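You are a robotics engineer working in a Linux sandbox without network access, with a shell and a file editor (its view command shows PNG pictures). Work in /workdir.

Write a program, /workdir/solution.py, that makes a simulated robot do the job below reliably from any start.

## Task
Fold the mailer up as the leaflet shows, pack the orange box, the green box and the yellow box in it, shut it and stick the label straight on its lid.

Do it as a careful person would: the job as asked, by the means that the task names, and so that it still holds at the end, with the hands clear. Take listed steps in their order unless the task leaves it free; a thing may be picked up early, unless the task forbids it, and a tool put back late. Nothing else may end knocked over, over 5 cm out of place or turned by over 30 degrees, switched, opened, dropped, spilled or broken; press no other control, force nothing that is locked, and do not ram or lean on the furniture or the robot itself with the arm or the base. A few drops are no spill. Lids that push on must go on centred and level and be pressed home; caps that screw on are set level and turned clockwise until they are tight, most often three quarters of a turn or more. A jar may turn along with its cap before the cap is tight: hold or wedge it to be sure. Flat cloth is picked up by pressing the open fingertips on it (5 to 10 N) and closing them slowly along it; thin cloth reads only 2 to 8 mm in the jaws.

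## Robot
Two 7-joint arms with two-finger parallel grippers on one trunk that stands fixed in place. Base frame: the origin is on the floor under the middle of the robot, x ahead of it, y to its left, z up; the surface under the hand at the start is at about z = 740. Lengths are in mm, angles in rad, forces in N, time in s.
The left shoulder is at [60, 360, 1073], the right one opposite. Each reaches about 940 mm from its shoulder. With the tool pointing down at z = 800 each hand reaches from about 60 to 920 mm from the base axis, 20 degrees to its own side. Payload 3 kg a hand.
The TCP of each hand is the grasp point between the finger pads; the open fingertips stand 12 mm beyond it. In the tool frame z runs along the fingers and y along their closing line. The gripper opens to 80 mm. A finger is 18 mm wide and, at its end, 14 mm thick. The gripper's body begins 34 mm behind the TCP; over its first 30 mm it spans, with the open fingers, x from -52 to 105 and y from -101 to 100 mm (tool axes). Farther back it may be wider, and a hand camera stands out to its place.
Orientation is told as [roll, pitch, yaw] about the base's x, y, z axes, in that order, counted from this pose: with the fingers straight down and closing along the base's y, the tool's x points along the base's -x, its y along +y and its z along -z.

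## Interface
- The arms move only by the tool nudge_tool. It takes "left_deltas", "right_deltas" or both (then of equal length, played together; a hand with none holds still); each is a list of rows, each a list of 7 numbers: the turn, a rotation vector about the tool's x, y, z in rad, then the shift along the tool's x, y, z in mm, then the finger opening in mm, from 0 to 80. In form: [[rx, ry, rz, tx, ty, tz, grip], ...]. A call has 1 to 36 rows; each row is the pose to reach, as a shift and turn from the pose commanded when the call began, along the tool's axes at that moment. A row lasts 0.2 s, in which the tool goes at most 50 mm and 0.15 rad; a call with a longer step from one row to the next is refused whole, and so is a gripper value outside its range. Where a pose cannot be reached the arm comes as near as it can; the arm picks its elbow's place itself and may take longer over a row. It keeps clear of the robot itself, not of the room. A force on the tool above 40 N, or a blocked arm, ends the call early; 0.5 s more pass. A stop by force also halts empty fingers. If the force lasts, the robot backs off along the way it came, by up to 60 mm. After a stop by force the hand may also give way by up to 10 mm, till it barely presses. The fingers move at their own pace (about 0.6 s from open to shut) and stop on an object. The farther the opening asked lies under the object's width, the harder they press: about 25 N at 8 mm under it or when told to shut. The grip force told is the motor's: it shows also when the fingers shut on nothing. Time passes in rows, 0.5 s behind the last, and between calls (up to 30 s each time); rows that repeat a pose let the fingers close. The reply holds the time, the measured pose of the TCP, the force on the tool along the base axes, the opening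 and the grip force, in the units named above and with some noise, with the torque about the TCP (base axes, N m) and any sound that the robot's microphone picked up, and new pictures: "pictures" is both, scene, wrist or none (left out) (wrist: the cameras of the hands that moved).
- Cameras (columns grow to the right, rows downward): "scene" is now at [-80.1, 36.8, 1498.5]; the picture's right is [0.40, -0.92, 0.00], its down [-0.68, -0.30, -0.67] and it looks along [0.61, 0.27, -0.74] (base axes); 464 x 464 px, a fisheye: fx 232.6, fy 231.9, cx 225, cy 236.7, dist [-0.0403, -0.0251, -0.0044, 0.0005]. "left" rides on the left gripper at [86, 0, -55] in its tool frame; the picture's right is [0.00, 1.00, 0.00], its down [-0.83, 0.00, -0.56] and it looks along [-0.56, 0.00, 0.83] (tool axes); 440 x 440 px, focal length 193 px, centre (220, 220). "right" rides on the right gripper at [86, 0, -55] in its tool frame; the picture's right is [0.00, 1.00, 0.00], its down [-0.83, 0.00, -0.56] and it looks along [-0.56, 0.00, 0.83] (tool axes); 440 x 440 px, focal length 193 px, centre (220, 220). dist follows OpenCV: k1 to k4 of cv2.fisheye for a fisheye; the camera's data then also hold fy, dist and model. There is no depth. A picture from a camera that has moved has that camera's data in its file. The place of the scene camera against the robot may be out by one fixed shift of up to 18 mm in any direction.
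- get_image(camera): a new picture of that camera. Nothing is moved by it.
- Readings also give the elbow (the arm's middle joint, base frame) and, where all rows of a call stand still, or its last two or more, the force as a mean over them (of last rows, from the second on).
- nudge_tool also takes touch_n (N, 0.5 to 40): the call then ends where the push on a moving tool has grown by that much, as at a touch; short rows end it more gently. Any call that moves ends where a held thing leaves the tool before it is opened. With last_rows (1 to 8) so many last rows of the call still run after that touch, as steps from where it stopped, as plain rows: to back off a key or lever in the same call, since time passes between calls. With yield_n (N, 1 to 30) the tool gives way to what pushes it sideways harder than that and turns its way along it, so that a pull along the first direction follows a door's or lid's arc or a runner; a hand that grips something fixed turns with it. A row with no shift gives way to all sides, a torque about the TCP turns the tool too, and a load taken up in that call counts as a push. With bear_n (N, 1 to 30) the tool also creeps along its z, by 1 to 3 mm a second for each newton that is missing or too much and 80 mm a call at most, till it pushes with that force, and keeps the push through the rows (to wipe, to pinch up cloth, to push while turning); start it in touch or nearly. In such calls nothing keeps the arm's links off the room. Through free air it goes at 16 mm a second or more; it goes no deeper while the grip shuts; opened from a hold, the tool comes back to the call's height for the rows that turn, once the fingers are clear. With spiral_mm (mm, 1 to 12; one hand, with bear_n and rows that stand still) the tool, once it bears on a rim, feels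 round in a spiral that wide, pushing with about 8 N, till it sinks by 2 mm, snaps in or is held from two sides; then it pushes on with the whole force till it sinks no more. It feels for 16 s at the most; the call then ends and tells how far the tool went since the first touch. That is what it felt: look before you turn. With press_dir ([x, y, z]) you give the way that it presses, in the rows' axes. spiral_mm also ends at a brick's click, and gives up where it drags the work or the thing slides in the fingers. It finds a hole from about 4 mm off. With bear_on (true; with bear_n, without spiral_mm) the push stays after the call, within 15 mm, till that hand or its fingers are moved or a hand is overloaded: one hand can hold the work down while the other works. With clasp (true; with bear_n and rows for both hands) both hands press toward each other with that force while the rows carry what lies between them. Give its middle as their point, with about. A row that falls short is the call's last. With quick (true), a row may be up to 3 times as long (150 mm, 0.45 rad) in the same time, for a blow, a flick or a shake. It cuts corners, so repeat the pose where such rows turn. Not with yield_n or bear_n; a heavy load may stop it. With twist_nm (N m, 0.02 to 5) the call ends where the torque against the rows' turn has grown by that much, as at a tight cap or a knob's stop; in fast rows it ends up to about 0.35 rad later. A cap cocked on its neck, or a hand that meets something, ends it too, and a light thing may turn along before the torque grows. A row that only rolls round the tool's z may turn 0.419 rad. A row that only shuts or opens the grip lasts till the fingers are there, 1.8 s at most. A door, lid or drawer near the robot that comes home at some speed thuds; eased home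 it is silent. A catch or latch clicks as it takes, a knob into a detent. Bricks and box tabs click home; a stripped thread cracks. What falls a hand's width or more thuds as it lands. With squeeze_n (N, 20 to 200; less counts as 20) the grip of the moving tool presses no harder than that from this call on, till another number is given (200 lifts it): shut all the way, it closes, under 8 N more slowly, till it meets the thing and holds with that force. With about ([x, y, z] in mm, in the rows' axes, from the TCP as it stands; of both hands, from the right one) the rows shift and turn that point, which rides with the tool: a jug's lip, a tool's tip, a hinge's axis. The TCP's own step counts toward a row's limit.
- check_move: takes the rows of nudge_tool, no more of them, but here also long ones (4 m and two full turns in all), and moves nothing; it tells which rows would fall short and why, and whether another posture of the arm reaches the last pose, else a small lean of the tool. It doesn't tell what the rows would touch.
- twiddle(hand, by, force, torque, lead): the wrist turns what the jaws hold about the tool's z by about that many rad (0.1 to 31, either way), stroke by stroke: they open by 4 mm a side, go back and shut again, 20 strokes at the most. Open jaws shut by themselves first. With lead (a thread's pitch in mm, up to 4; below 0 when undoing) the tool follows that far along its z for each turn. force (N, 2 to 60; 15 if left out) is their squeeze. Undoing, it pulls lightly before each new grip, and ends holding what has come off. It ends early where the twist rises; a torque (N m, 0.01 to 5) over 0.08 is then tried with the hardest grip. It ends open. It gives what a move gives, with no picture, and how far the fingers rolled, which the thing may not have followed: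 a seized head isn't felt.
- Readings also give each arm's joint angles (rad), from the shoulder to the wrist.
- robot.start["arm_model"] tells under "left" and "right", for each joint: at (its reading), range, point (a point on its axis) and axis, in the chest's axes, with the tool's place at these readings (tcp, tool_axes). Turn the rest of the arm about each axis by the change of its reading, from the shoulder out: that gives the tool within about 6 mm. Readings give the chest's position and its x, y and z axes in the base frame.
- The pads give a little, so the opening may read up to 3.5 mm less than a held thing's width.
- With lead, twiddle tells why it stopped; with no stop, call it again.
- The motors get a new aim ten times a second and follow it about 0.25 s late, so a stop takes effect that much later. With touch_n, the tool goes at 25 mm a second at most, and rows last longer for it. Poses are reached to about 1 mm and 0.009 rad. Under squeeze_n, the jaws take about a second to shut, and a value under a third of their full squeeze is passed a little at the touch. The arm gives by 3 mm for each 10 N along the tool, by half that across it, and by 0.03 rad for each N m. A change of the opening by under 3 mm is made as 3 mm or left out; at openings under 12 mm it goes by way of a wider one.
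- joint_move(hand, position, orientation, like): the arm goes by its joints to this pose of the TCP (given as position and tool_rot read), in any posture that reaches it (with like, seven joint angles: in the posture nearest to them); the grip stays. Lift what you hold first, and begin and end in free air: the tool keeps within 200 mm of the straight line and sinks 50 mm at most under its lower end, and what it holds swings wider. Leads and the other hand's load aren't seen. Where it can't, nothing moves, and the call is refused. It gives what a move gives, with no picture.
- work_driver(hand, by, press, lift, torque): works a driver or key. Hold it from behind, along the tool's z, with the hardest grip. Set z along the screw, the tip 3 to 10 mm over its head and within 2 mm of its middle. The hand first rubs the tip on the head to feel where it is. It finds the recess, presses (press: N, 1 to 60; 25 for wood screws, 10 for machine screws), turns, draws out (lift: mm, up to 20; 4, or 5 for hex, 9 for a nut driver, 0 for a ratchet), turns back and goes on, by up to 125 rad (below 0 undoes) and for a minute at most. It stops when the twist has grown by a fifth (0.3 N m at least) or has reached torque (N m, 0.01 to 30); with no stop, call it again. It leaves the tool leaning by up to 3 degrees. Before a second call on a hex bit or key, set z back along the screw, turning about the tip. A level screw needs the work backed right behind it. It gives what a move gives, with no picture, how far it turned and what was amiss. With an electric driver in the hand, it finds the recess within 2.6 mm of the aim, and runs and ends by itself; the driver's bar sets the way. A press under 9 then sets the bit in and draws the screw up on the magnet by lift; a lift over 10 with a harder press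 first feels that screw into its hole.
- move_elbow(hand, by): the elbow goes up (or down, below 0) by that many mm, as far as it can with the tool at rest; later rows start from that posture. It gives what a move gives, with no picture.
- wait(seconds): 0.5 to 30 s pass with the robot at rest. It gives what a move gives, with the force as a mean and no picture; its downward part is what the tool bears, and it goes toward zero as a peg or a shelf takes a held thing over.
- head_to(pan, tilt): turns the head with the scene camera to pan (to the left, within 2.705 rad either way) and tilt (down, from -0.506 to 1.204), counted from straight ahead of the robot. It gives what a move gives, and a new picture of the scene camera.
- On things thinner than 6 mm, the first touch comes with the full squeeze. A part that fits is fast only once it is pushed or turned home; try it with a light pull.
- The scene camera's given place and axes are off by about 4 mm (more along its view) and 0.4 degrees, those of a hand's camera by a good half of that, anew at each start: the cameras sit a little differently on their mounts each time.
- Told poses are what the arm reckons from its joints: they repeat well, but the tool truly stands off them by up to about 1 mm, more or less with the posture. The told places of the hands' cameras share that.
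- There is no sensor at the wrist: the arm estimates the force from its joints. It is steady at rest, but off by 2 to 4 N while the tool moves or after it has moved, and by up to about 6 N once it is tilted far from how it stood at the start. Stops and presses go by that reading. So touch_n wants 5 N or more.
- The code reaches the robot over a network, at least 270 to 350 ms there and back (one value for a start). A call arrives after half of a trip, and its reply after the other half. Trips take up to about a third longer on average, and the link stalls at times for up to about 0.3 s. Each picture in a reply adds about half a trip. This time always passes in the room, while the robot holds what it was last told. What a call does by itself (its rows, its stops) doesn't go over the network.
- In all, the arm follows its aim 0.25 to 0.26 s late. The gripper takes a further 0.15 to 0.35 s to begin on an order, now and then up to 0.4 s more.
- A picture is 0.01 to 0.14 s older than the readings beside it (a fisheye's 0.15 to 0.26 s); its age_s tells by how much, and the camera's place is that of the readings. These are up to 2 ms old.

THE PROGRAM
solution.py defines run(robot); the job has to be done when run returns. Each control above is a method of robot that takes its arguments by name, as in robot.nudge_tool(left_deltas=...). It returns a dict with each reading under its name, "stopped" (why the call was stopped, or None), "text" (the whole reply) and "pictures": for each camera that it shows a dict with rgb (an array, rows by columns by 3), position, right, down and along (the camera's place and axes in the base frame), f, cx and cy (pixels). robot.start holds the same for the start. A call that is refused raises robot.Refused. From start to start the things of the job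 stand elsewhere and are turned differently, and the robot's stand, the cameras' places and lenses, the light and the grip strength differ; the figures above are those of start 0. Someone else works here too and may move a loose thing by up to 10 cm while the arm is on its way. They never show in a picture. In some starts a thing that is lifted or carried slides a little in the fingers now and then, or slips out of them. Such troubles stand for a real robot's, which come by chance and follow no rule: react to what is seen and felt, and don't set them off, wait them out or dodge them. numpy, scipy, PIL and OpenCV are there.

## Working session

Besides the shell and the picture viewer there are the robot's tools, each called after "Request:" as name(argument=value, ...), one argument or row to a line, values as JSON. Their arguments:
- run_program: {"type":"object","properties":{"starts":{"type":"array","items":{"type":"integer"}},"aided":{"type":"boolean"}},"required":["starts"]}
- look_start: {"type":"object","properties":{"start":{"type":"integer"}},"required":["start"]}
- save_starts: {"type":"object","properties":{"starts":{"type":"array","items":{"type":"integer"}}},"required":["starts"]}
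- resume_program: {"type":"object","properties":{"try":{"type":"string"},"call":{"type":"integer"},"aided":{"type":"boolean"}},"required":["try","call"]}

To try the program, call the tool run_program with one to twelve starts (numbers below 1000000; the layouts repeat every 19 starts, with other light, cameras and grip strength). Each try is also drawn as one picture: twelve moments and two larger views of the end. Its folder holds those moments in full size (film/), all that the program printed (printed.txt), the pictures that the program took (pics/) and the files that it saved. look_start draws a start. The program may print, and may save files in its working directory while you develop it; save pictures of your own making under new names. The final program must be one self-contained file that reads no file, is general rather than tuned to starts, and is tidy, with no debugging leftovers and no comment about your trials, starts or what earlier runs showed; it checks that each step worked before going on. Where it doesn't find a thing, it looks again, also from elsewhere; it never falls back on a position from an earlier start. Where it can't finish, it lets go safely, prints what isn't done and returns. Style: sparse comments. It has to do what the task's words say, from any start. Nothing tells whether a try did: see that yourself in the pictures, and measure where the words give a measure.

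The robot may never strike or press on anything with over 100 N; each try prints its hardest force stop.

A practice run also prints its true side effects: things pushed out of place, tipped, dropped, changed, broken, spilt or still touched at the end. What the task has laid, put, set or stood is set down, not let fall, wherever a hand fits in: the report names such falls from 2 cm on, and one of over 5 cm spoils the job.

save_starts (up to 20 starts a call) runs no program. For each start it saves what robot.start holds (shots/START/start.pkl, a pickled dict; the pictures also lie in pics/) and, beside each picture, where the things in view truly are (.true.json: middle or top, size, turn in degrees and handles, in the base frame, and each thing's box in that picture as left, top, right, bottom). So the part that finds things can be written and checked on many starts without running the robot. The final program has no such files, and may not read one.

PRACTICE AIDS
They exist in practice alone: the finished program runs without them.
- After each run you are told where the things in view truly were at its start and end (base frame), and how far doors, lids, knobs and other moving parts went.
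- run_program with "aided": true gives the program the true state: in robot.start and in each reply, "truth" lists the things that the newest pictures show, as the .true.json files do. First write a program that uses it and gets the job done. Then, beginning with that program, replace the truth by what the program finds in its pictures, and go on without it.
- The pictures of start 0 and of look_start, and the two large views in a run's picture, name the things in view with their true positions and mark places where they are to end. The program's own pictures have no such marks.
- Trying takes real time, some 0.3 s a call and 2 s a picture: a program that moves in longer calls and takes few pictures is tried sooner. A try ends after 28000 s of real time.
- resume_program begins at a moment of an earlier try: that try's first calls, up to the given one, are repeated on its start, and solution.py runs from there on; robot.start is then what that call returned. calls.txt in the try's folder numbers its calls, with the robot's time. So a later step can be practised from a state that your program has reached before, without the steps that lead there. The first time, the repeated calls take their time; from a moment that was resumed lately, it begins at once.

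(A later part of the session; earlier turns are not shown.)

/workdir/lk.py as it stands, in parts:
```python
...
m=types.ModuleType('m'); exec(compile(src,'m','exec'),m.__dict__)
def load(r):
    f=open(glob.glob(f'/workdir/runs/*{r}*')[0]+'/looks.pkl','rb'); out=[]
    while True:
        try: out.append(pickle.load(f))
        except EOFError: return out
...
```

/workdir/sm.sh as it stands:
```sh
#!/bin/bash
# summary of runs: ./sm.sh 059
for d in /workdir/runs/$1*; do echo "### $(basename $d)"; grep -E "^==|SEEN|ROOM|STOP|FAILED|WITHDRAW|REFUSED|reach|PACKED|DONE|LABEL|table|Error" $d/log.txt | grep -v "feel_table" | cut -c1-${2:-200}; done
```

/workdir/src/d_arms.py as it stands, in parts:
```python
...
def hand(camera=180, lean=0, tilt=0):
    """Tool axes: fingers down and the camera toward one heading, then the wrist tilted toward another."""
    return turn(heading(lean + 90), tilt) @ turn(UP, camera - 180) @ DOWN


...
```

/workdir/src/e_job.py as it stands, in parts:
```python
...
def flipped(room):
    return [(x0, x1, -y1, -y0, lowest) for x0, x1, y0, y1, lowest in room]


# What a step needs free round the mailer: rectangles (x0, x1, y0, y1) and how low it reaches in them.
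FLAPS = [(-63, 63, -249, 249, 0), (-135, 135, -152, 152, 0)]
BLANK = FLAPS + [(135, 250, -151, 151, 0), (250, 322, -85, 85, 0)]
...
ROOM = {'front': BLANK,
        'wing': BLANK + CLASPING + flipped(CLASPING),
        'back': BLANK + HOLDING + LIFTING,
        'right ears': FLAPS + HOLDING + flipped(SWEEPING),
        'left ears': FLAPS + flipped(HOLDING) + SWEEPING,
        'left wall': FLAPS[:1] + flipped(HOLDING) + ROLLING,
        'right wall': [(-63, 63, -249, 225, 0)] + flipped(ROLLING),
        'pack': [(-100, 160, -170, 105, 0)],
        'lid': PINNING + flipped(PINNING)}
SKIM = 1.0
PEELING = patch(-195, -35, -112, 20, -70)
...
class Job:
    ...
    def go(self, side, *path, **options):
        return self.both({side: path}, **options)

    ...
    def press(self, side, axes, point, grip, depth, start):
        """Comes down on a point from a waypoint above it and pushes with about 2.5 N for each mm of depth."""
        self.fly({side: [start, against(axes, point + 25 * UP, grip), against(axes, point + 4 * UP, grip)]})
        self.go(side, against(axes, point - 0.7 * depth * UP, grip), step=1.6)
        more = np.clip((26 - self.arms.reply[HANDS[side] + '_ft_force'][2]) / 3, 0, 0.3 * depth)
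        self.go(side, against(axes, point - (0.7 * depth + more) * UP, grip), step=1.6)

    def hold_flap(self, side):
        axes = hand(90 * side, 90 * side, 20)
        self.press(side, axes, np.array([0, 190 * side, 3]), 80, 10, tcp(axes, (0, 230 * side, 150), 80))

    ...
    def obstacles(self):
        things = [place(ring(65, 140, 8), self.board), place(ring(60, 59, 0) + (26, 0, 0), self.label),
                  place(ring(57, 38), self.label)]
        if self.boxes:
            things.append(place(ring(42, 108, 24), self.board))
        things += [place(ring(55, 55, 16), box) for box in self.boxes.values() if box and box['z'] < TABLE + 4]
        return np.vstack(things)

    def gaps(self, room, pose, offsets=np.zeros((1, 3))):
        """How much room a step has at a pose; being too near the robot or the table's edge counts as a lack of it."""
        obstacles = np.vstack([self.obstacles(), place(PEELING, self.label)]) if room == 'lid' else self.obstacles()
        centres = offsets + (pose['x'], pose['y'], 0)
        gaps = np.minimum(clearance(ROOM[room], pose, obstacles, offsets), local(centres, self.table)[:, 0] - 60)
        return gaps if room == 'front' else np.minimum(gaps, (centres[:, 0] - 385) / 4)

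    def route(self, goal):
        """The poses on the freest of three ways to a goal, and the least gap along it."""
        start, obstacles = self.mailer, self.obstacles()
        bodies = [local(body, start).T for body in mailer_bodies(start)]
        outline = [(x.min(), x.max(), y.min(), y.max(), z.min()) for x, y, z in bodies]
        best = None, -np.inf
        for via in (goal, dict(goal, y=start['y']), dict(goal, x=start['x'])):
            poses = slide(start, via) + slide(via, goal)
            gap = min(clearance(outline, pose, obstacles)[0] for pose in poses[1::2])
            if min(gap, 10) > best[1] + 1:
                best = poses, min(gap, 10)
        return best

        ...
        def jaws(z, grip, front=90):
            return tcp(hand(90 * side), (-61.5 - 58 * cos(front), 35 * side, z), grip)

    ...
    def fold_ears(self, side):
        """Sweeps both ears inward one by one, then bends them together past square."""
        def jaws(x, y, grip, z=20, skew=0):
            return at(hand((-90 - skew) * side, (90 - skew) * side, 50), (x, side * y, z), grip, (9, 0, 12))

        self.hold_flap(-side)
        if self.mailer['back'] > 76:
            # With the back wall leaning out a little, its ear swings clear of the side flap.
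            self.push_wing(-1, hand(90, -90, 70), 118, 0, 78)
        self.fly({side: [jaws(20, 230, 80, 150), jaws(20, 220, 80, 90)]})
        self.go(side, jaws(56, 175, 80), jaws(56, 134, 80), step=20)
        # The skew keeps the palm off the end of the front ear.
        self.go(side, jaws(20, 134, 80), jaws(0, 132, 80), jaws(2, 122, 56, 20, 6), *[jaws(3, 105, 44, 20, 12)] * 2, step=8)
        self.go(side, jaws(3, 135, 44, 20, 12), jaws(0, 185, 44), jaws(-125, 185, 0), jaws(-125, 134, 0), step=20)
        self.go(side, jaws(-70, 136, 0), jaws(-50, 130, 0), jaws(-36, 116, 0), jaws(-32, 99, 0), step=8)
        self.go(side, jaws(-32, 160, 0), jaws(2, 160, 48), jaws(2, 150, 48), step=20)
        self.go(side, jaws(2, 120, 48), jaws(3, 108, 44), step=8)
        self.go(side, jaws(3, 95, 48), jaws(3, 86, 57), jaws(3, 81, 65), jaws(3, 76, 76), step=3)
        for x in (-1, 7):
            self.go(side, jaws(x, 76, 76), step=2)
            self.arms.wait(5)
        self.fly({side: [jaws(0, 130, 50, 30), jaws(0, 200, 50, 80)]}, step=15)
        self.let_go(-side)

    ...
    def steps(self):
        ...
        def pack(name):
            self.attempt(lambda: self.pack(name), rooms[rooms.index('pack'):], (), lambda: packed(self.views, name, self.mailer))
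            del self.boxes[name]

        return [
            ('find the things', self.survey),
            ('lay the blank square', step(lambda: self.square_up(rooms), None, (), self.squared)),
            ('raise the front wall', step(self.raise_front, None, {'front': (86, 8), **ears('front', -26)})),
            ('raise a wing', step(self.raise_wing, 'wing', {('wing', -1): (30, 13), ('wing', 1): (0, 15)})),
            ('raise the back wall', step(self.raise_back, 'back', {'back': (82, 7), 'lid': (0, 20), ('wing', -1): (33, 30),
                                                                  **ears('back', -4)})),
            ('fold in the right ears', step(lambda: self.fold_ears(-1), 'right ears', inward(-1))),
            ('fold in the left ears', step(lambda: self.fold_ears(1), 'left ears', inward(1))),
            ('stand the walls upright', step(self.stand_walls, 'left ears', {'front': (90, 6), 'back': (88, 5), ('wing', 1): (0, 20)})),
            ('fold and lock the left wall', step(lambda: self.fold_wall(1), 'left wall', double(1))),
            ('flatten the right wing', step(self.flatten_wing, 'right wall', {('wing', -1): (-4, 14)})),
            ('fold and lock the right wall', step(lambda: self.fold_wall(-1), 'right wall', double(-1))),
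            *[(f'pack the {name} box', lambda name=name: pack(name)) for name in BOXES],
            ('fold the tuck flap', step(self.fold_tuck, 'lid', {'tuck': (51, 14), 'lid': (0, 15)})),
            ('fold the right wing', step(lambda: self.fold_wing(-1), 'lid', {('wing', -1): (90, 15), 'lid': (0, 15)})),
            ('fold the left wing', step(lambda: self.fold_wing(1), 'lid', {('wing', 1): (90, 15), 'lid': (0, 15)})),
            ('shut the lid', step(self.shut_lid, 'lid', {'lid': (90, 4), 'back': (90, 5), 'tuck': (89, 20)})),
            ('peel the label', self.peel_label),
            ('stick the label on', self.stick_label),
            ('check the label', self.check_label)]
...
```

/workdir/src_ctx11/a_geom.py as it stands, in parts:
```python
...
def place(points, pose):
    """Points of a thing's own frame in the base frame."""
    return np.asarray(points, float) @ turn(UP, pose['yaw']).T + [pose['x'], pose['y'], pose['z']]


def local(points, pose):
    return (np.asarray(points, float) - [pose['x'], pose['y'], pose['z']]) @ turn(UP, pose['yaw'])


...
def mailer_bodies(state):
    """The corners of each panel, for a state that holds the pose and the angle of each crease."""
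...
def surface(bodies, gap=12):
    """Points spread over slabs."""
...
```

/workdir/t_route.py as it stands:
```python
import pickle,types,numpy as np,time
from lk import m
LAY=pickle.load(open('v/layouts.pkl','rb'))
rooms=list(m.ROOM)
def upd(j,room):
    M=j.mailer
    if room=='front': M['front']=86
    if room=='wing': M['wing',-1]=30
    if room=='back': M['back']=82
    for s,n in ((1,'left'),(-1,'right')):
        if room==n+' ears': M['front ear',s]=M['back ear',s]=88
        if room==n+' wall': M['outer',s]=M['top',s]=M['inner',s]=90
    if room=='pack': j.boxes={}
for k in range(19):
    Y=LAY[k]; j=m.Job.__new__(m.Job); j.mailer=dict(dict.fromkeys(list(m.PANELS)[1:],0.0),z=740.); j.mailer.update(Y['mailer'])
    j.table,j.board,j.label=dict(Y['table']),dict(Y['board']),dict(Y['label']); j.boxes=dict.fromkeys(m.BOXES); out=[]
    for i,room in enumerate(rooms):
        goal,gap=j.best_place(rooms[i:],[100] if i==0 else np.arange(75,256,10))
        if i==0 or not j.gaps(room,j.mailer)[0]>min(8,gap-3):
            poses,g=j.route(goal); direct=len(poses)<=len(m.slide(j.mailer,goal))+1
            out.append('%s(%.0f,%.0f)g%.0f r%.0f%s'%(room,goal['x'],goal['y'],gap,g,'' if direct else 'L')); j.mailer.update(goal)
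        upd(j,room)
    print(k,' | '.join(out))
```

```bash
cd /workdir && cat > t_draw.py <<'E'
import pickle,sys,numpy as np,cv2
from lk import m
LAY=pickle.load(open('v/layouts.pkl','rb'))
def draw(k,pose,room):
    Y=LAY[k]; j=m.Job.__new__(m.Job); j.mailer=dict(dict.fromkeys(list(m.PANELS)[1:],0.0),z=740.); j.mailer.update(pose)
    j.table,j.board,j.label=dict(Y['table']),dict(Y['board']),dict(Y['label']); j.boxes=dict.fromkeys(m.BOXES)
    im=np.full((560,700,3),255,np.uint8); P=lambda p:(int(350-p[1]*0.6),int(620-p[0]*0.6))
    for p in j.obstacles(): cv2.circle(im,P(p),2,(0,0,255) if p[2]>790 else (0,160,0),-1)
    cv2.line(im,P((j.table['x'],600)),P((j.table['x'],-600)),(0,0,0))
    for x0,x1,y0,y1,lo in m.ROOM[room]:
        c=m.place([(x0,y0,0),(x0,y1,0),(x1,y1,0),(x1,y0,0)],j.mailer); cv2.polylines(im,[np.array([P(p) for p in c])],True,(255,0,0) if lo>20 else (0,100,160))
    cv2.putText(im,f'{k} {room} {j.gaps(room,j.mailer)[0]:.0f}',(5,20),0,0.6,(0,0,0)); print(k,Y['label'],Y['board'],Y['table'])
    return im
ims=[draw(2,dict(x=425,y=120,yaw=0),'left ears'),draw(3,dict(x=435,y=45,yaw=0),'left ears'),draw(4,dict(x=425,y=30,yaw=0),'left ears'),draw(11,dict(x=475,y=-40,yaw=0),'left ears')]
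cv2.imwrite('v/a.png',np.vstack([np.hstack(ims[:2]),np.hstack(ims[2:])]))
E
python3 t_draw.py
```

```text
2 {'x': 618.0, 'y': 248.0, 'z': 815.5, 'yaw': 29.0} {'x': 589.0, 'y': -376.0, 'z': 740, 'yaw': 85.0} {'x': 350.0, 'y': 0.0, 'z': 740.0, 'yaw': 0.0}
3 {'x': 548.0, 'y': 419.0, 'z': 815.5, 'yaw': -7.0} {'x': 452.0, 'y': -309.0, 'z': 740, 'yaw': 77.0} {'x': 300.0, 'y': 0.0, 'z': 740.0, 'yaw': 0.0}
4 {'x': 610.0, 'y': 390.0, 'z': 815.5, 'yaw': -25.0} {'x': 595.0, 'y': -319.0, 'z': 740, 'yaw': -105.0} {'x': 350.0, 'y': 0.0, 'z': 740.0, 'yaw': 0.0}
11 {'x': 652.0, 'y': 325.0, 'z': 815.5, 'yaw': 19.0} {'x': 583.0, 'y': -418.0, 'z': 740, 'yaw': 25.0} {'x': 400.0, 'y': 0.0, 'z': 740.0, 'yaw': 0.0}
```

View /workdir/v/a.png

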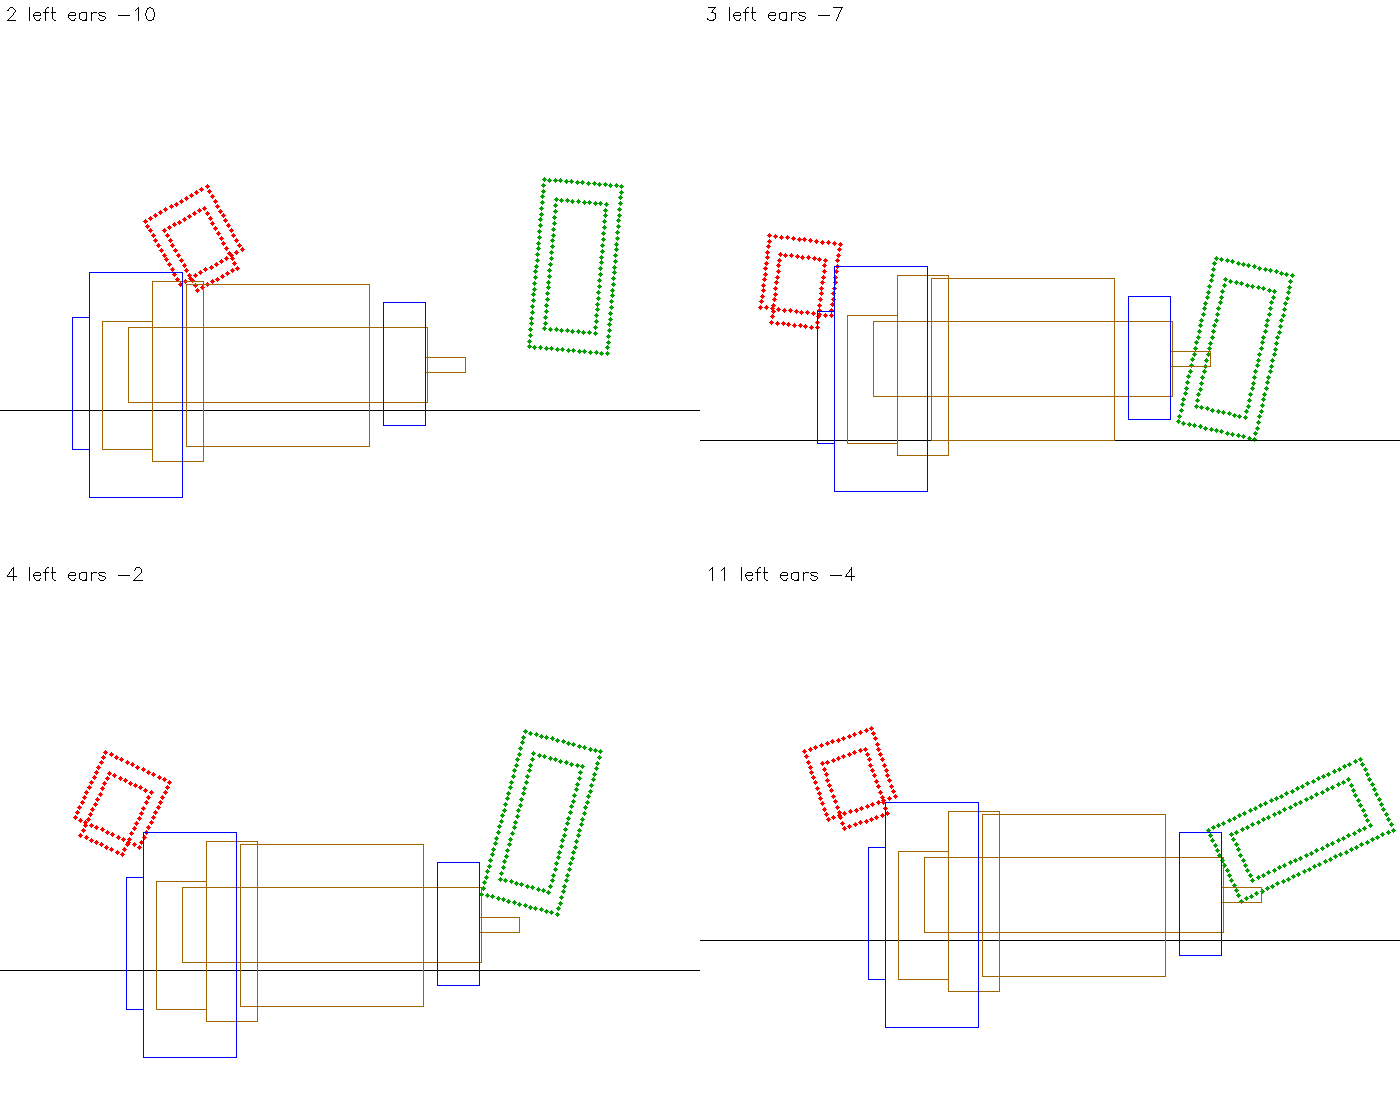

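```bash
cd /workdir && ls -t *.py *.sh | head -40; cat mock2.py; ./sm.sh 072_start2 220 | tail -32
```

```text
t_draw.py
solution.py
x.py
build.py
x1.py
dev.py
lt.sh
mock.py
t_route.py
t_i.py
x_latch.py
mock2.py
lk.py
sm.sh
t_h.py
t_g.py
t_f.py
t_e.py
sweep.py
mklay.py
t_c.py
t_d.py
t_b.py
t_a.py
tv.py
st.py
dl.py
t2.py
feas2.py
feas.py
t1.py
exp_b.py
exp.py
lg.sh
t.sh
lv.sh
lib0.py
sdf.py
exp_a.py
mk.sh
"""dry run of src/ with perfect perception: python3 mock2.py START [sweep]"""
import sys, glob, json, pickle, warnings, types
warnings.simplefilter('ignore')
import numpy as np
import kin, mock as mk, sweep as sw
m=types.ModuleType('sol'); exec(''.join(open(f).read() for f in sorted(glob.glob('/workdir/src/*.py'))),m.__dict__)
KEY={'front':'F','back':'B','lid':'lid','tuck':'tuck',**{(k,s):n+v for s,n in ((1,'l'),(-1,'r')) for k,v in {'front ear':'FE','back ear':'BE','wing':'W','outer':'O','top':'T','inner':'I'}.items()}}
LAY=pickle.load(open('/workdir/v/layouts.pkl','rb'))
def make(start,cls=mk.Mock,every=2):
    r=cls(start,every); Y=LAY[start]; m.Camera=lambda *a:None; j=m.Job(r); r.job=j
    def sync():
        r.O=np.array([j.mailer['x'],j.mailer['y'],740.]); r.M=kin.rot('z',j.mailer['yaw']); r.ang={KEY[k]:v for k,v in j.mailer.items() if k in KEY}
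    nudge=r.nudge_tool
    def nt(**k):
        sync(); st=[f.name for f in __import__('traceback').extract_stack()]
        r.only=not any(n in st for n in ('overview','aside','make_room','pick','peel_label')) and r.count>=r.first and not getattr(r,'all',0)
        r.count+=1; rep=nudge(**k); rep['text']='click'
        if 'pick' in st and rep['right_width']==0: rep['right_width']=m.BOXES[r.box][1]-2
        if 'latch_wall' in st:
            for h in ('left','right'):
                if h+'_deltas' in k and rep[h+'_width']==0: rep[h+'_width']=10
        return rep
    r.nudge_tool=nt; r.count=0; r.first=3
    parts=r.parts
    def pp():
        A,P=parts()
        return A,(([] if r.only else P[:17])+P[17:])
    if cls is mk.Mock: r.parts=pp
    def survey():
        j.mailer.update(Y['mailer']); j.table,j.board,j.label=dict(Y['table']),dict(Y['board']),dict(Y['label']); j.boxes=dict.fromkeys(m.BOXES)
        j.overview(); j.overview(180,0,30,180,230); j.overview(-125,0,60,200,240)
        if cls is mk.Mock: r.extra=[kin.Cvx('board',m.place(m.BOARD,j.board)),kin.Cvx('feeder',m.place(m.block((-34,86),(-59,59),(-75,0)),j.label))]+[kin.Cvx(n,m.box_body(n,Y[n])) for n in m.BOXES]
    def look(expected=()):
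        j.mailer.update(expected); j.overview(); r.count=0
    j.survey=survey; j.look=look; j.seen=lambda rep:[types.SimpleNamespace(camera=types.SimpleNamespace(name=''),clear=0,cover=lambda b:np.zeros((9,9)))]
    pick=j.pick
    def pk(n): r.box=n; r.extra=[e for e in r.extra if e.name!=n]; return pick(n)
    j.pick=pk
    m.find_mailer=lambda v,s,*a:dict(s); m.find_box=lambda v,n,*a:dict(Y[n]); m.packed=lambda *a:True; m.find_label=lambda v,g:dict(g)
    return r,j
if __name__=='__main__':
    if sys.argv[1]=='sweep':
        r,j=make(0,sw.M2); m.Job.make_room=lambda s,r:None
        for n,f in j.steps():
            r.tag=n
            if n=='peel the label': j.mailer0=dict(j.mailer); j.label=dict(j.label,yaw=0.); 
            f()
        pickle.dump((sw.HM,j.mailer,j.label),open('v/hm.pkl','wb'))
    else:
        for s in sys.argv[1:]:
            print('== start',s); r,j=make(int(s)); last=None; r.check=not __import__('os').environ.get('IK')
            for n,f in j.steps():
                r.tag=n; f()
                if n==__import__('os').environ.get('TO'): break
                p=(round(j.mailer['x']),round(j.mailer['y']))
                if p!=last: print('   ',n,p); last=p
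            print('time',round(r.t),'calls',r.n)
   SEEN (511.4,-49.7,0.1) true (511.0,-50.0,0.0) tilt 0 ov=0.96 F=85/? lFE=-23/-22 rFE=-22/-22 rW=27/? cpu 0.5
== 4 raise the back wall call 33
   ROOM back now -22 best (436.3,-5.0,0.0) 11
   SEEN (437.1,-5.0,0.0) true (437.0,-6.0,0.0) tilt 0 ov=0.96 F=91/? lFE=-22/-22 rFE=-24/-22 rW=27/? cpu 0.3
   ROOM back now 12 best (436.3,-5.0,0.0) 11
   SEEN (435.4,-5.9,-0.6) true (435.0,-6.0,-1.0) tilt 0 ov=0.95 F=87/? B=85/? lFE=-22/-22 lBE=-7/-6 rFE=-25/-22 rBE=-6/-6 rW=32/35 cpu 0.9
== 5 fold in the right ears call 56
   ROOM right ears now -1 best (426.3,5.0,0.0) 10
   SEEN (428.0,6.6,0.1) true (428.0,5.0,0.0) tilt 0 ov=0.96 F=91/? B=82/? lFE=-22/-22 lBE=-7/-6 rFE=-24/-22 rBE=-6/-6 rW=33/35 cpu 0.4
   ROOM right ears now 11 best (426.3,5.0,0.0) 10
   SEEN (429.2,8.0,0.4) true (429.0,6.0,0.0) tilt 0 ov=0.96 F=76/? B=60/? lFE=-22/-22 lBE=-6/-6 rFE=91/88 rBE=90/87 rW=32/32 cpu 0.6
== 6 fold in the left ears call 82
   ROOM left ears now -34 best (426.3,65.0,0.0) -25
   SEEN (426.2,64.9,-0.2) true (426.0,63.0,0.0) tilt 0 ov=0.96 F=91/? B=63/? lFE=-22/-22 lBE=-6/-6 rFE=91/88 rBE=90/87 rW=32/32 cpu 0.4
   ROOM left ears now -26 best (426.3,65.0,0.0) -25
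92 t=334 fold_ears:986  l[8] e=-9.9,54.4,18.9 w=79.9 rF=-3,-0,9 STOP stopped in row 5 (left hand): the force on the tool passed its limit at 40 N (the readings
   WITHDRAW stopped in row 5 (left hand): the force on the tool passed i attempt:1283 <lambda>:1325 fold_ears:986 go:686 both:683 move:558
   SEEN (426.5,64.7,-0.3) true (427.0,63.0,0.0) tilt 0 ov=0.96 F=91/? B=64/? lFE=-22/-22 lBE=-6/-6 rFE=92/88 rBE=89/87 rW=32/32 cpu 1.3
   ROOM left ears now -26 best (426.3,65.0,0.0) -25
100 t=366 fold_ears:986  l[8] e=-9.9,54.7,20.9 w=79.9 STOP stopped in row 5 (left hand): the force on the tool passed its limit at 40 N (the readings
   WITHDRAW stopped in row 5 (left hand): the force on the tool passed i attempt:1283 <lambda>:1325 fold_ears:986 go:686 both:683 move:558
   SEEN (426.5,64.8,-0.3) true (427.0,63.0,0.0) tilt 0 ov=0.96 F=91/? B=63/? lFE=-22/-22 lBE=-5/-6 rFE=92/88 rBE=89/87 rW=32/32 cpu 1.6
   ROOM left ears now -26 best (426.3,65.0,0.0) -25
108 t=398 fold_ears:986  l[8] e=-10.9,54.1,20.9 w=79.9 STOP stopped in row 5 (left hand): the force on the tool passed its limit at 40 N (the readings
   WITHDRAW stopped in row 5 (left hand): the force on the tool passed i attempt:1283 <lambda>:1325 fold_ears:986 go:686 both:683 move:558
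   SEEN (426.2,64.4,-0.3) true (426.0,63.0,0.0) tilt 0 ov=0.95 F=91/? B=63/? lFE=-22/-22 lBE=-5/-6 rFE=92/88 rBE=88/87 rW=32/32 cpu 1.3
   ROOM left ears now -27 best (426.3,65.0,0.0) -25
116 t=429 fold_ears:986  l[8] e=-10.5,53.4,20.6 w=79.9 STOP stopped in row 5 (left hand): the force on the tool passed its limit at 40 N (the readings
   WITHDRAW stopped in row 5 (left hand): the force on the tool passed i attempt:1283 <lambda>:1325 fold_ears:986 go:686 both:683 move:558
   SEEN (426.5,64.2,-0.4) true (426.0,62.0,0.0) tilt 0 ov=0.95 F=91/? B=64/? lFE=-22/-22 lBE=-6/-6 rFE=92/88 rBE=88/87 rW=32/32 cpu 1.3
   WITHDRAW stopped in row 5 (left hand): the force on the tool passed i run:1449 <lambda>:1301 attempt:1291 attempt:1283 <lambda>:1325 fold_ears:986 go:686 both:683 move:558
FAILED fold in the left ears stopped in row 5 (left hand): the force on the tool passed its limit at 40 N (the readings are from after the stop); the commanded pose is now the measured one
```

```bash
cd /workdir && cat sweep.py; grep -n "def hand_parts\|def parts\|Cvx(" kin.py mock.py | head -30; sed -n 1,200p kin.py | grep -n -i -A14 "def grip\|def hand"
```

```text
import sys, importlib.util, pickle, warnings
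warnings.simplefilter('ignore')
from mock import *
import mock
X0,Y0,RES=-400,-700,5
HM={}
def stamp(H,c,O):
    V=c.V-O
    if V[:,2].min()>130 or V[:,0].min()<-390 or abs(V[:,1]).max()>690: return
    eq=ConvexHull(V).equations; lo=np.floor((V[:,:2].min(0)-[X0,Y0])/RES).astype(int); hi=np.ceil((V[:,:2].max(0)-[X0,Y0])/RES).astype(int)+1
    x,y=np.meshgrid(X0+RES*np.arange(lo[0],hi[0]),Y0+RES*np.arange(lo[1],hi[1]),indexing='ij')
    d=-(eq[:,0,None,None]*x+eq[:,1,None,None]*y+eq[:,3,None,None])+1.5; nz=eq[:,2]; nz=np.where(np.abs(nz)<1e-6,1e-6,nz)
    z=d/nz[:,None,None]; zl=z[nz<0].max(0); zh=z[nz>0].min(0)
    sl=H[lo[0]:hi[0],lo[1]:hi[1]]; np.minimum(sl,np.where(zl<=zh,zl,999),out=sl)
class M2(Mock):
    def parts(s):
        A,Mp=super().parts(); H=HM.setdefault(s.tag,np.full((200,280),999.))
        for c in A['left']+A['right']+Mp: stamp(H,c,s.O)
        return {'left':[],'right':[]},[]
if __name__=='__main__':
    sp=importlib.util.spec_from_file_location('sol','solution.py'); m=importlib.util.module_from_spec(sp); sp.loader.exec_module(m); m.L=lambda *a:None
    r=M2(0); m.run(r); pickle.dump(HM,open('v/hm.pkl','wb'))
kin.py:47:        c=Cvx(s.name,s.V@R.T+p,s.col); c._h=s.faces(); return c
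kin.py:81:def hand_parts(h,w):
kin.py:84:        P.append(Cvx('fing'+'+-'[s<0],box((-9,9),(s*w/2,s*(w/2+14)),(12,))+box((-10.5,10.5),(s*w/2,s*(w/2+26)),(-26,-36)),(60,60,60)))
kin.py:85:    P.append(Cvx('body',box((-19,19),(-96,96),(-34,))+box((-22,22),(-102,102),(-45,))+box((-27,27),(-102,102),(-100,))+box((-32,32),(-45,45),(-90,-105))))
kin.py:86:    P.append(Cvx('block',box((-53,-25),(-17,17),(-44,-82)),(30,30,30)))
kin.py:87:    P.append(Cvx('cam',np.array(box((-13,13),(-13,13),(-13,13)))@rot('y',-34).T+[91,0,-63],(30,30,30)))
kin.py:88:    P.append(Cvx('stalk',cyl((30,0,-92),(91,0,-63),5,6),(30,30,30)))
kin.py:89:    P.append(Cvx('l7',cyl((0,0,-100),(0,0,-155),46)))
kin.py:90:    P.append(Cvx('grip7',box((-30,30),(-92,92),(-108,-145))))
kin.py:91:    P.append(Cvx('l6',cyl((0,0,-155),(0,0,-290),50)))
kin.py:97:        P.append(Cvx('wrist',cyl(J[5]-50*A[5],J[5]+50*A[5],52)+cyl(p-207*R[:,2]-45*A[5],p-207*R[:,2]+45*A[5],45)))
kin.py:99:        P.append(Cvx('fore',cyl(e,J[5]-230*fa,62)))
kin.py:100:        P.append(Cvx('fore2',cyl(J[5]-230*fa,J[5]-229*fa,60)+cyl(J[5]+sg*50*A[5],J[5]+sg*130*A[5],48)))
kin.py:101:        P.append(Cvx('elbow',cyl(J[3]-100*A[3],J[3]+100*A[3],62)))
kin.py:102:        P.append(Cvx('upper',cyl(J[1],J[2],65)))
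kin.py:132:    return [Cvx(n,[[x,y,z] for x,y in PAN[n][3] for z in (0,3)],(170,130,80)).moved(O+M@T[n][0],M@T[n][1]) for n in PAN]
mock.py:21:    def parts(s):
81:def hand_parts(h,w):
82-    m=1 if h=='right' else -1; P=[]
83-    for s in (1,-1):
84-        P.append(Cvx('fing'+'+-'[s<0],box((-9,9),(s*w/2,s*(w/2+14)),(12,))+box((-10.5,10.5),(s*w/2,s*(w/2+26)),(-26,-36)),(60,60,60)))
85-    P.append(Cvx('body',box((-19,19),(-96,96),(-34,))+box((-22,22),(-102,102),(-45,))+box((-27,27),(-102,102),(-100,))+box((-32,32),(-45,45),(-90,-105))))
86-    P.append(Cvx('block',box((-53,-25),(-17,17),(-44,-82)),(30,30,30)))
87-    P.append(Cvx('cam',np.array(box((-13,13),(-13,13),(-13,13)))@rot('y',-34).T+[91,0,-63],(30,30,30)))
88-    P.append(Cvx('stalk',cyl((30,0,-92),(91,0,-63),5,6),(30,30,30)))
89-    P.append(Cvx('l7',cyl((0,0,-100),(0,0,-155),46)))
90-    P.append(Cvx('grip7',box((-30,30),(-92,92),(-108,-145))))
91-    P.append(Cvx('l6',cyl((0,0,-155),(0,0,-290),50)))
92-    return P
93-def arm_parts(h,p,R,w,q=None):
94-    P=[c.moved(p,R) for c in hand_parts(h,w)]
95-    if q is not None:
```

```bash
cd /workdir && timeout 500 python3 mock2.py sweep > /dev/null; cat > t_hm.py <<'E'
import pickle,numpy as np,cv2,sys
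from lk import m
HM,M,Lb=pickle.load(open('v/hm.pkl','rb'))
G={'wing':['raise a wing'],'back':['raise the back wall'],'right ears':['fold in the right ears'],'left ears':['fold in the left ears','stand the walls upright'],'left wall':['fold and lock the left wall'],'right wall':['flatten the right wing','fold and lock the right wall']}
ims=[]
for room,ts in G.items():
    H=np.min([HM[t] for t in ts],0); im=np.full(H.shape+(3,),255,np.uint8)
    for z,c in ((80,(255,220,200)),(35,(170,220,170)),(11,(120,120,230))): im[H<z]=c
    im=cv2.resize(im[::-1,::-1],None,fx=4,fy=4,interpolation=0); P=lambda x,y:(int((700-2.5-y)*0.8),int((600-2.5-x)*0.8))
    for x0,x1,y0,y1,lo in m.ROOM[room]: cv2.rectangle(im,P(x0,y0),P(x1,y1),(255,0,0) if lo>20 else (0,0,0))
    for v in range(-400,401,100): cv2.putText(im,str(v),P(330,v+12),0,0.4,(0,0,0)); cv2.putText(im,str(v),P(v-4,410),0,0.4,(0,0,0))
    im=im[190:680,220:900].copy(); cv2.putText(im,room,(50,480),0,0.6,(0,0,0)); ims.append(im)
cv2.imwrite('v/a.png',np.vstack([np.hstack(ims[i:i+2]) for i in (0,2,4)]))
E
python3 t_hm.py
```

```text
(no output)
```

View /workdir/v/a.png

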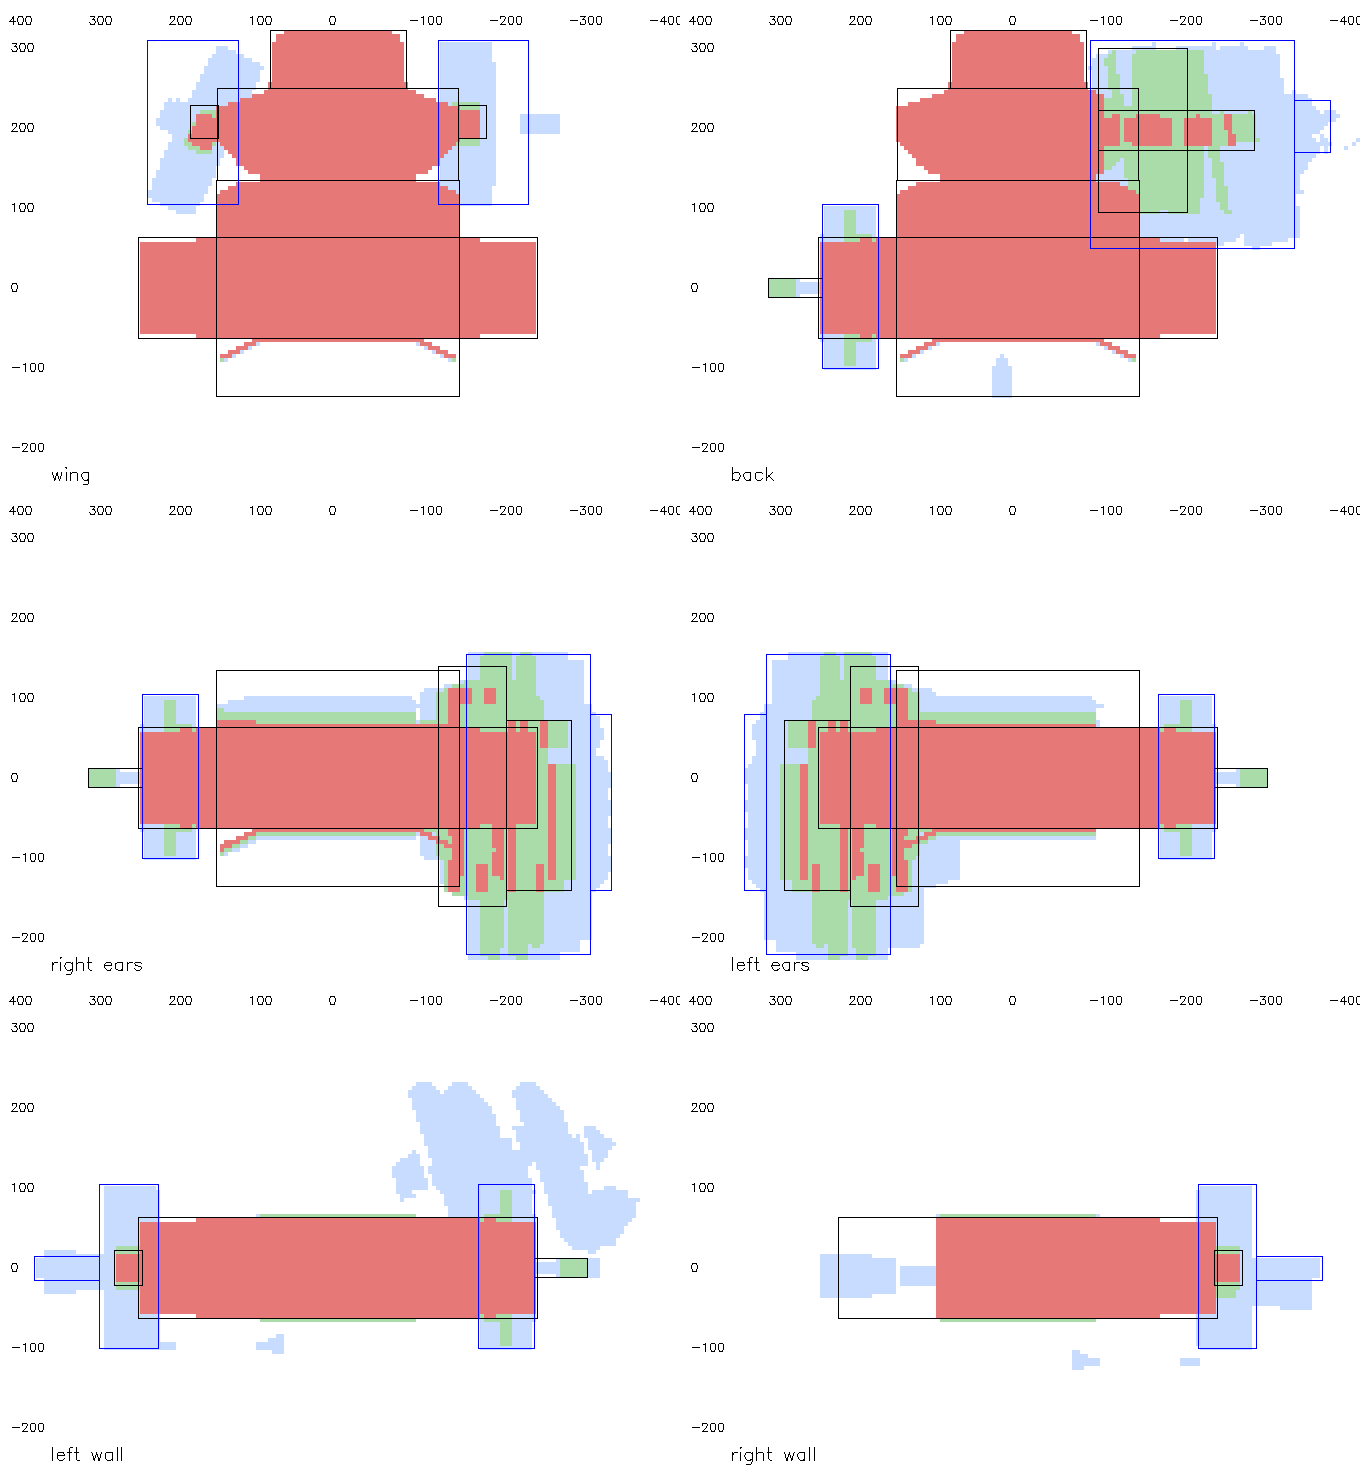

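```bash
cd /workdir && python3 - <<'E'
p='src/e_job.py'; s=open(p).read()
old=s[s.index("FLAPS = [(-63"):s.index("SKIM = 1.0")]
new='''FLAPS = [(-63, 63, -249, 249, 0)]
BLANK = FLAPS + [(-135, 250, -152, 152, 0), (250, 322, -85, 85, 0)]
EARS = FLAPS + [(-95, 85, -152, 152, 0), (-95, 110, -152, 152, 30)]
HOLDING = [(-14, 14, 235, 305, 30), (-102, 102, 170, 235, 30)]
CLASPING = [(187, 228, 150, 185, 0), (105, 310, 125, 238, 30)]
LIFTING = [(95, 300, -212, -100, 14), (172, 222, -295, -100, 3), (50, 310, -345, -90, 30), (170, 235, -390, -345, 30)]
SWEEPING = [(-145, 122, 110, 200, 6), (-145, 72, 200, 292, 6), (-225, 157, 152, 282, 30), (-205, 105, 282, 305, 30),
            (-145, 50, 305, 342, 30)]
ROLLING = [(-22, 22, 245, 280, 0), (-102, 102, 225, 298, 30), (-30, 15, 298, 380, 30)]
PINNING = [(-65, 65, 0, 102, 0), (-145, 65, 100, 225, 30), (-75, -10, 225, 298, 30)]
ROOM = {'front': BLANK,
        'wing': BLANK + CLASPING + flipped(CLASPING),
        'back': BLANK + HOLDING + LIFTING,
        'right ears': EARS + HOLDING + flipped(SWEEPING),
        'left ears': EARS + flipped(HOLDING) + SWEEPING,
        'left wall': FLAPS + flipped(HOLDING) + ROLLING,
        'right wall': [(-63, 63, -249, 225, 0)] + flipped(ROLLING),
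        'pack': [(-100, 160, -170, 105, 0)],
        'lid': PINNING + flipped(PINNING)}
'''
s=s.replace(old,new)
s=s.replace("""        axes = hand(90 * side, 90 * side, 20)
        self.press(side, axes, np.array([0, 190 * side, 3])""","""        axes = hand(90 * side, 90 * side, 13)
        self.press(side, axes, np.array([0, 190 * side, 3])""")
s=s.replace("self.go(side, jaws(56, 175, 80), jaws(56, 134, 80), step=20)","self.go(side, jaws(30, 175, 80, 40), jaws(56, 162, 80), jaws(56, 134, 80), step=20)")
s=s.replace("""        bodies = [local(body, start).T for body in mailer_bodies(start)]
        outline = [(x.min(), x.max(), y.min(), y.max(), z.min()) for x, y, z in bodies]
""","""        panels = [local(surface([body]), start) for body in mailer_bodies(start)]
        parts = [points[points[:, 2] < 95].T for points in panels if points[:, 2].min() < 95]
        outline = [(x.min(), x.max(), y.min(), y.max(), z.min() - 3) for x, y, z in parts]
""")
open(p,'w').write(s)
E
sed -i "s/M\['back'\]=82/M['back']=82/; s/M\['front ear',s\]=M\['back ear',s\]=88/M['front ear',s]=M['back ear',s]=88; M['back']=62 if s<0 else 88/" t_route.py
python3 t_route.py 2>&1 | cut -c1-260;  timeout 500 python3 mock2.py sweep > /dev/null; python3 t_hm.py; python3 - <<'E'
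import pickle,numpy as np
HM,M,Lb=pickle.load(open('/workdir/v/hm.pkl','rb'))
H=HM['fold in the left ears']
f=lambda x0,x1,y0,y1: H[(x0+400)//5:(x1+400)//5+1,(y0+700)//5:(y1+700)//5+1].min().round()
print('cam',f(-20,20,-320,-255),'palm',f(70,110,-240,-160),'sweep palm',f(125,160,150,290), f(75,125,205,290))
E
```

```text
0 front(500,105)g40 r10 | left ears(495,75)g27 r10
1 front(450,80)g40 r10 | left ears(465,55)g20 r10
2 front(450,-20)g30 r10 | wing(525,-55)g-3 r-2 | back(445,-5)g13 r4 | right ears(435,10)g12 r10 | left ears(425,155)g10 r10 | pack(505,-60)g30 r10
3 front(400,65)g31 r10 | wing(455,90)g18 r10 | left ears(445,35)g10 r10 | right wall(505,60)g29 r10
4 front(450,50)g21 r10 | right ears(465,90)g18 r10 | left ears(435,40)g10 r10
5 front(400,55)g30 r10 | wing(475,75)g19 r10 | right ears(435,110)g11 r10 | left ears(415,50)g8 r10 | right wall(475,110)g22 r10
6 front(450,115)g40 r10
7 front(500,-75)g33 r10 | back(485,-15)g25 r10 | left ears(485,-85)g24 r10
8 front(500,5)g40 r10 | left ears(495,-65)g27 r10
9 front(350,-60)g38 r10 | wing(505,-5)g30 r10 | right ears(445,0)g14 r10 | left ears(455,-40)g16 r10 | left wall(435,-55)g10 r10 | right wall(505,10)g30 r10
10 front(500,130)g40 r10 | left ears(485,110)g25 r10
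11 front(500,10)g31 r-3L | right ears(485,40)g21 r10 | left ears(475,-25)g7 r10 | right wall(505,25)g30 r10
12 front(350,-120)g40 r10 | wing(455,-85)g18 r10 | left ears(435,-140)g12 r10 | left wall(425,-135)g10 r10
13 front(500,60)g40 r10 | left ears(485,25)g20 r10 | right wall(505,65)g29 r10
14 front(450,-45)g40 r9 | left ears(485,-135)g25 r10
15 front(500,0)g40 r10 | left ears(485,-30)g25 r10
16 front(450,90)g34 r10 | back(485,140)g17 r10 | left ears(445,75)g15 r10
17 front(400,55)g32 r10 | wing(475,80)g22 r10 | left ears(435,40)g12 r10 | right wall(505,75)g30 r10
18 front(400,-20)g40 r10 | wing(505,-30)g30 r10 | back(515,-65)g8 r10 | right ears(455,-50)g15 r10 | left ears(445,-105)g15 r10
cam 28.0 palm 34.0 sweep palm 27.0 27.0
```

View /workdir/v/a.png

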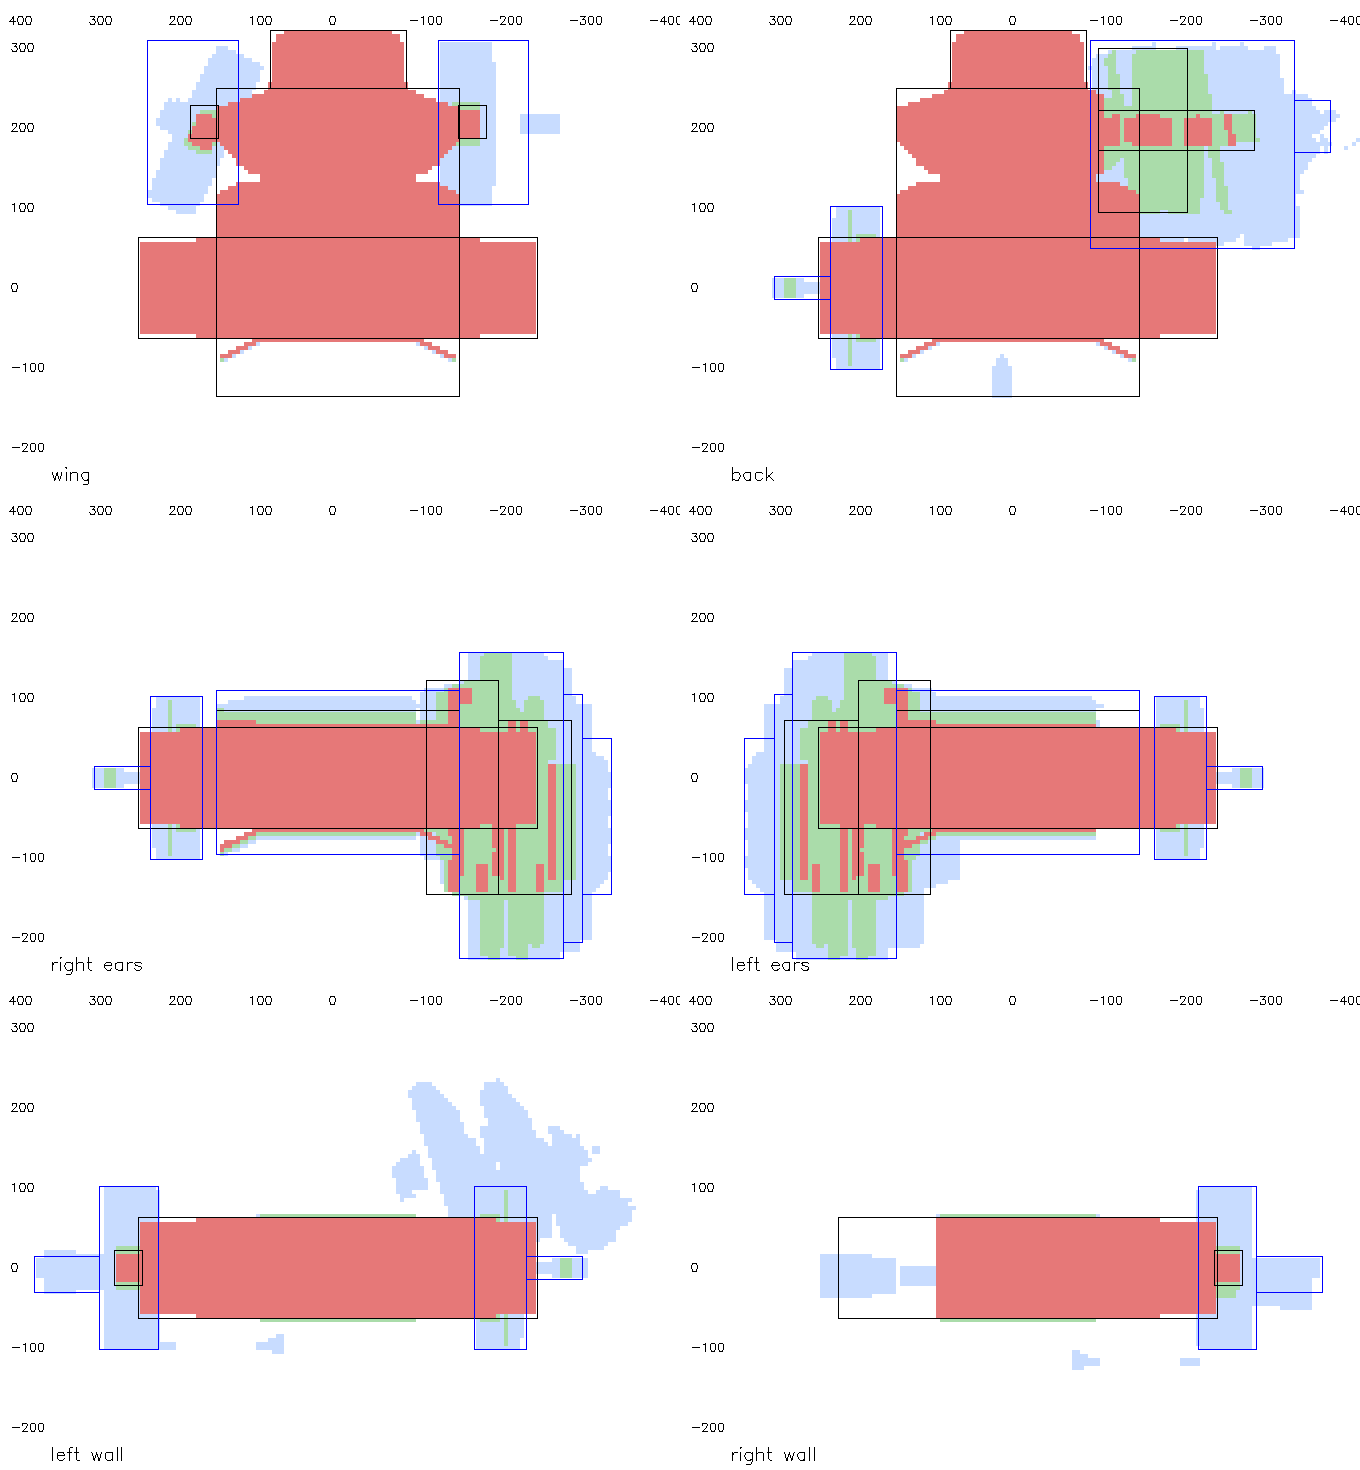

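```bash
cd /workdir && sed -i 's/axes = hand(90 \* side, 90 \* side, 13)/axes = hand(90 * side, 90 * side, 11)/' src/e_job.py && IK=1 timeout 550 python3 mock2.py 2 2>&1 | tail -20; python3 build.py; cat sm.sh
```

```text
== start 2
    find the things (455, -37)
    lay the blank square (450, -20)
    raise a wing (525, -55)
    raise the back wall (445, -5)
    fold in the right ears (435, 10)
    fold in the left ears (425, 155)
    pack the orange box (505, -60)
time 671 calls 295
#!/bin/bash
# summary of runs: ./sm.sh 059
for d in /workdir/runs/$1*; do echo "### $(basename $d)"; grep -E "^==|SEEN|ROOM|STOP|FAILED|WITHDRAW|REFUSED|reach|PACKED|DONE|LABEL|table|Error" $d/log.txt | grep -v "feel_table" | cut -c1-${2:-200}; done
```

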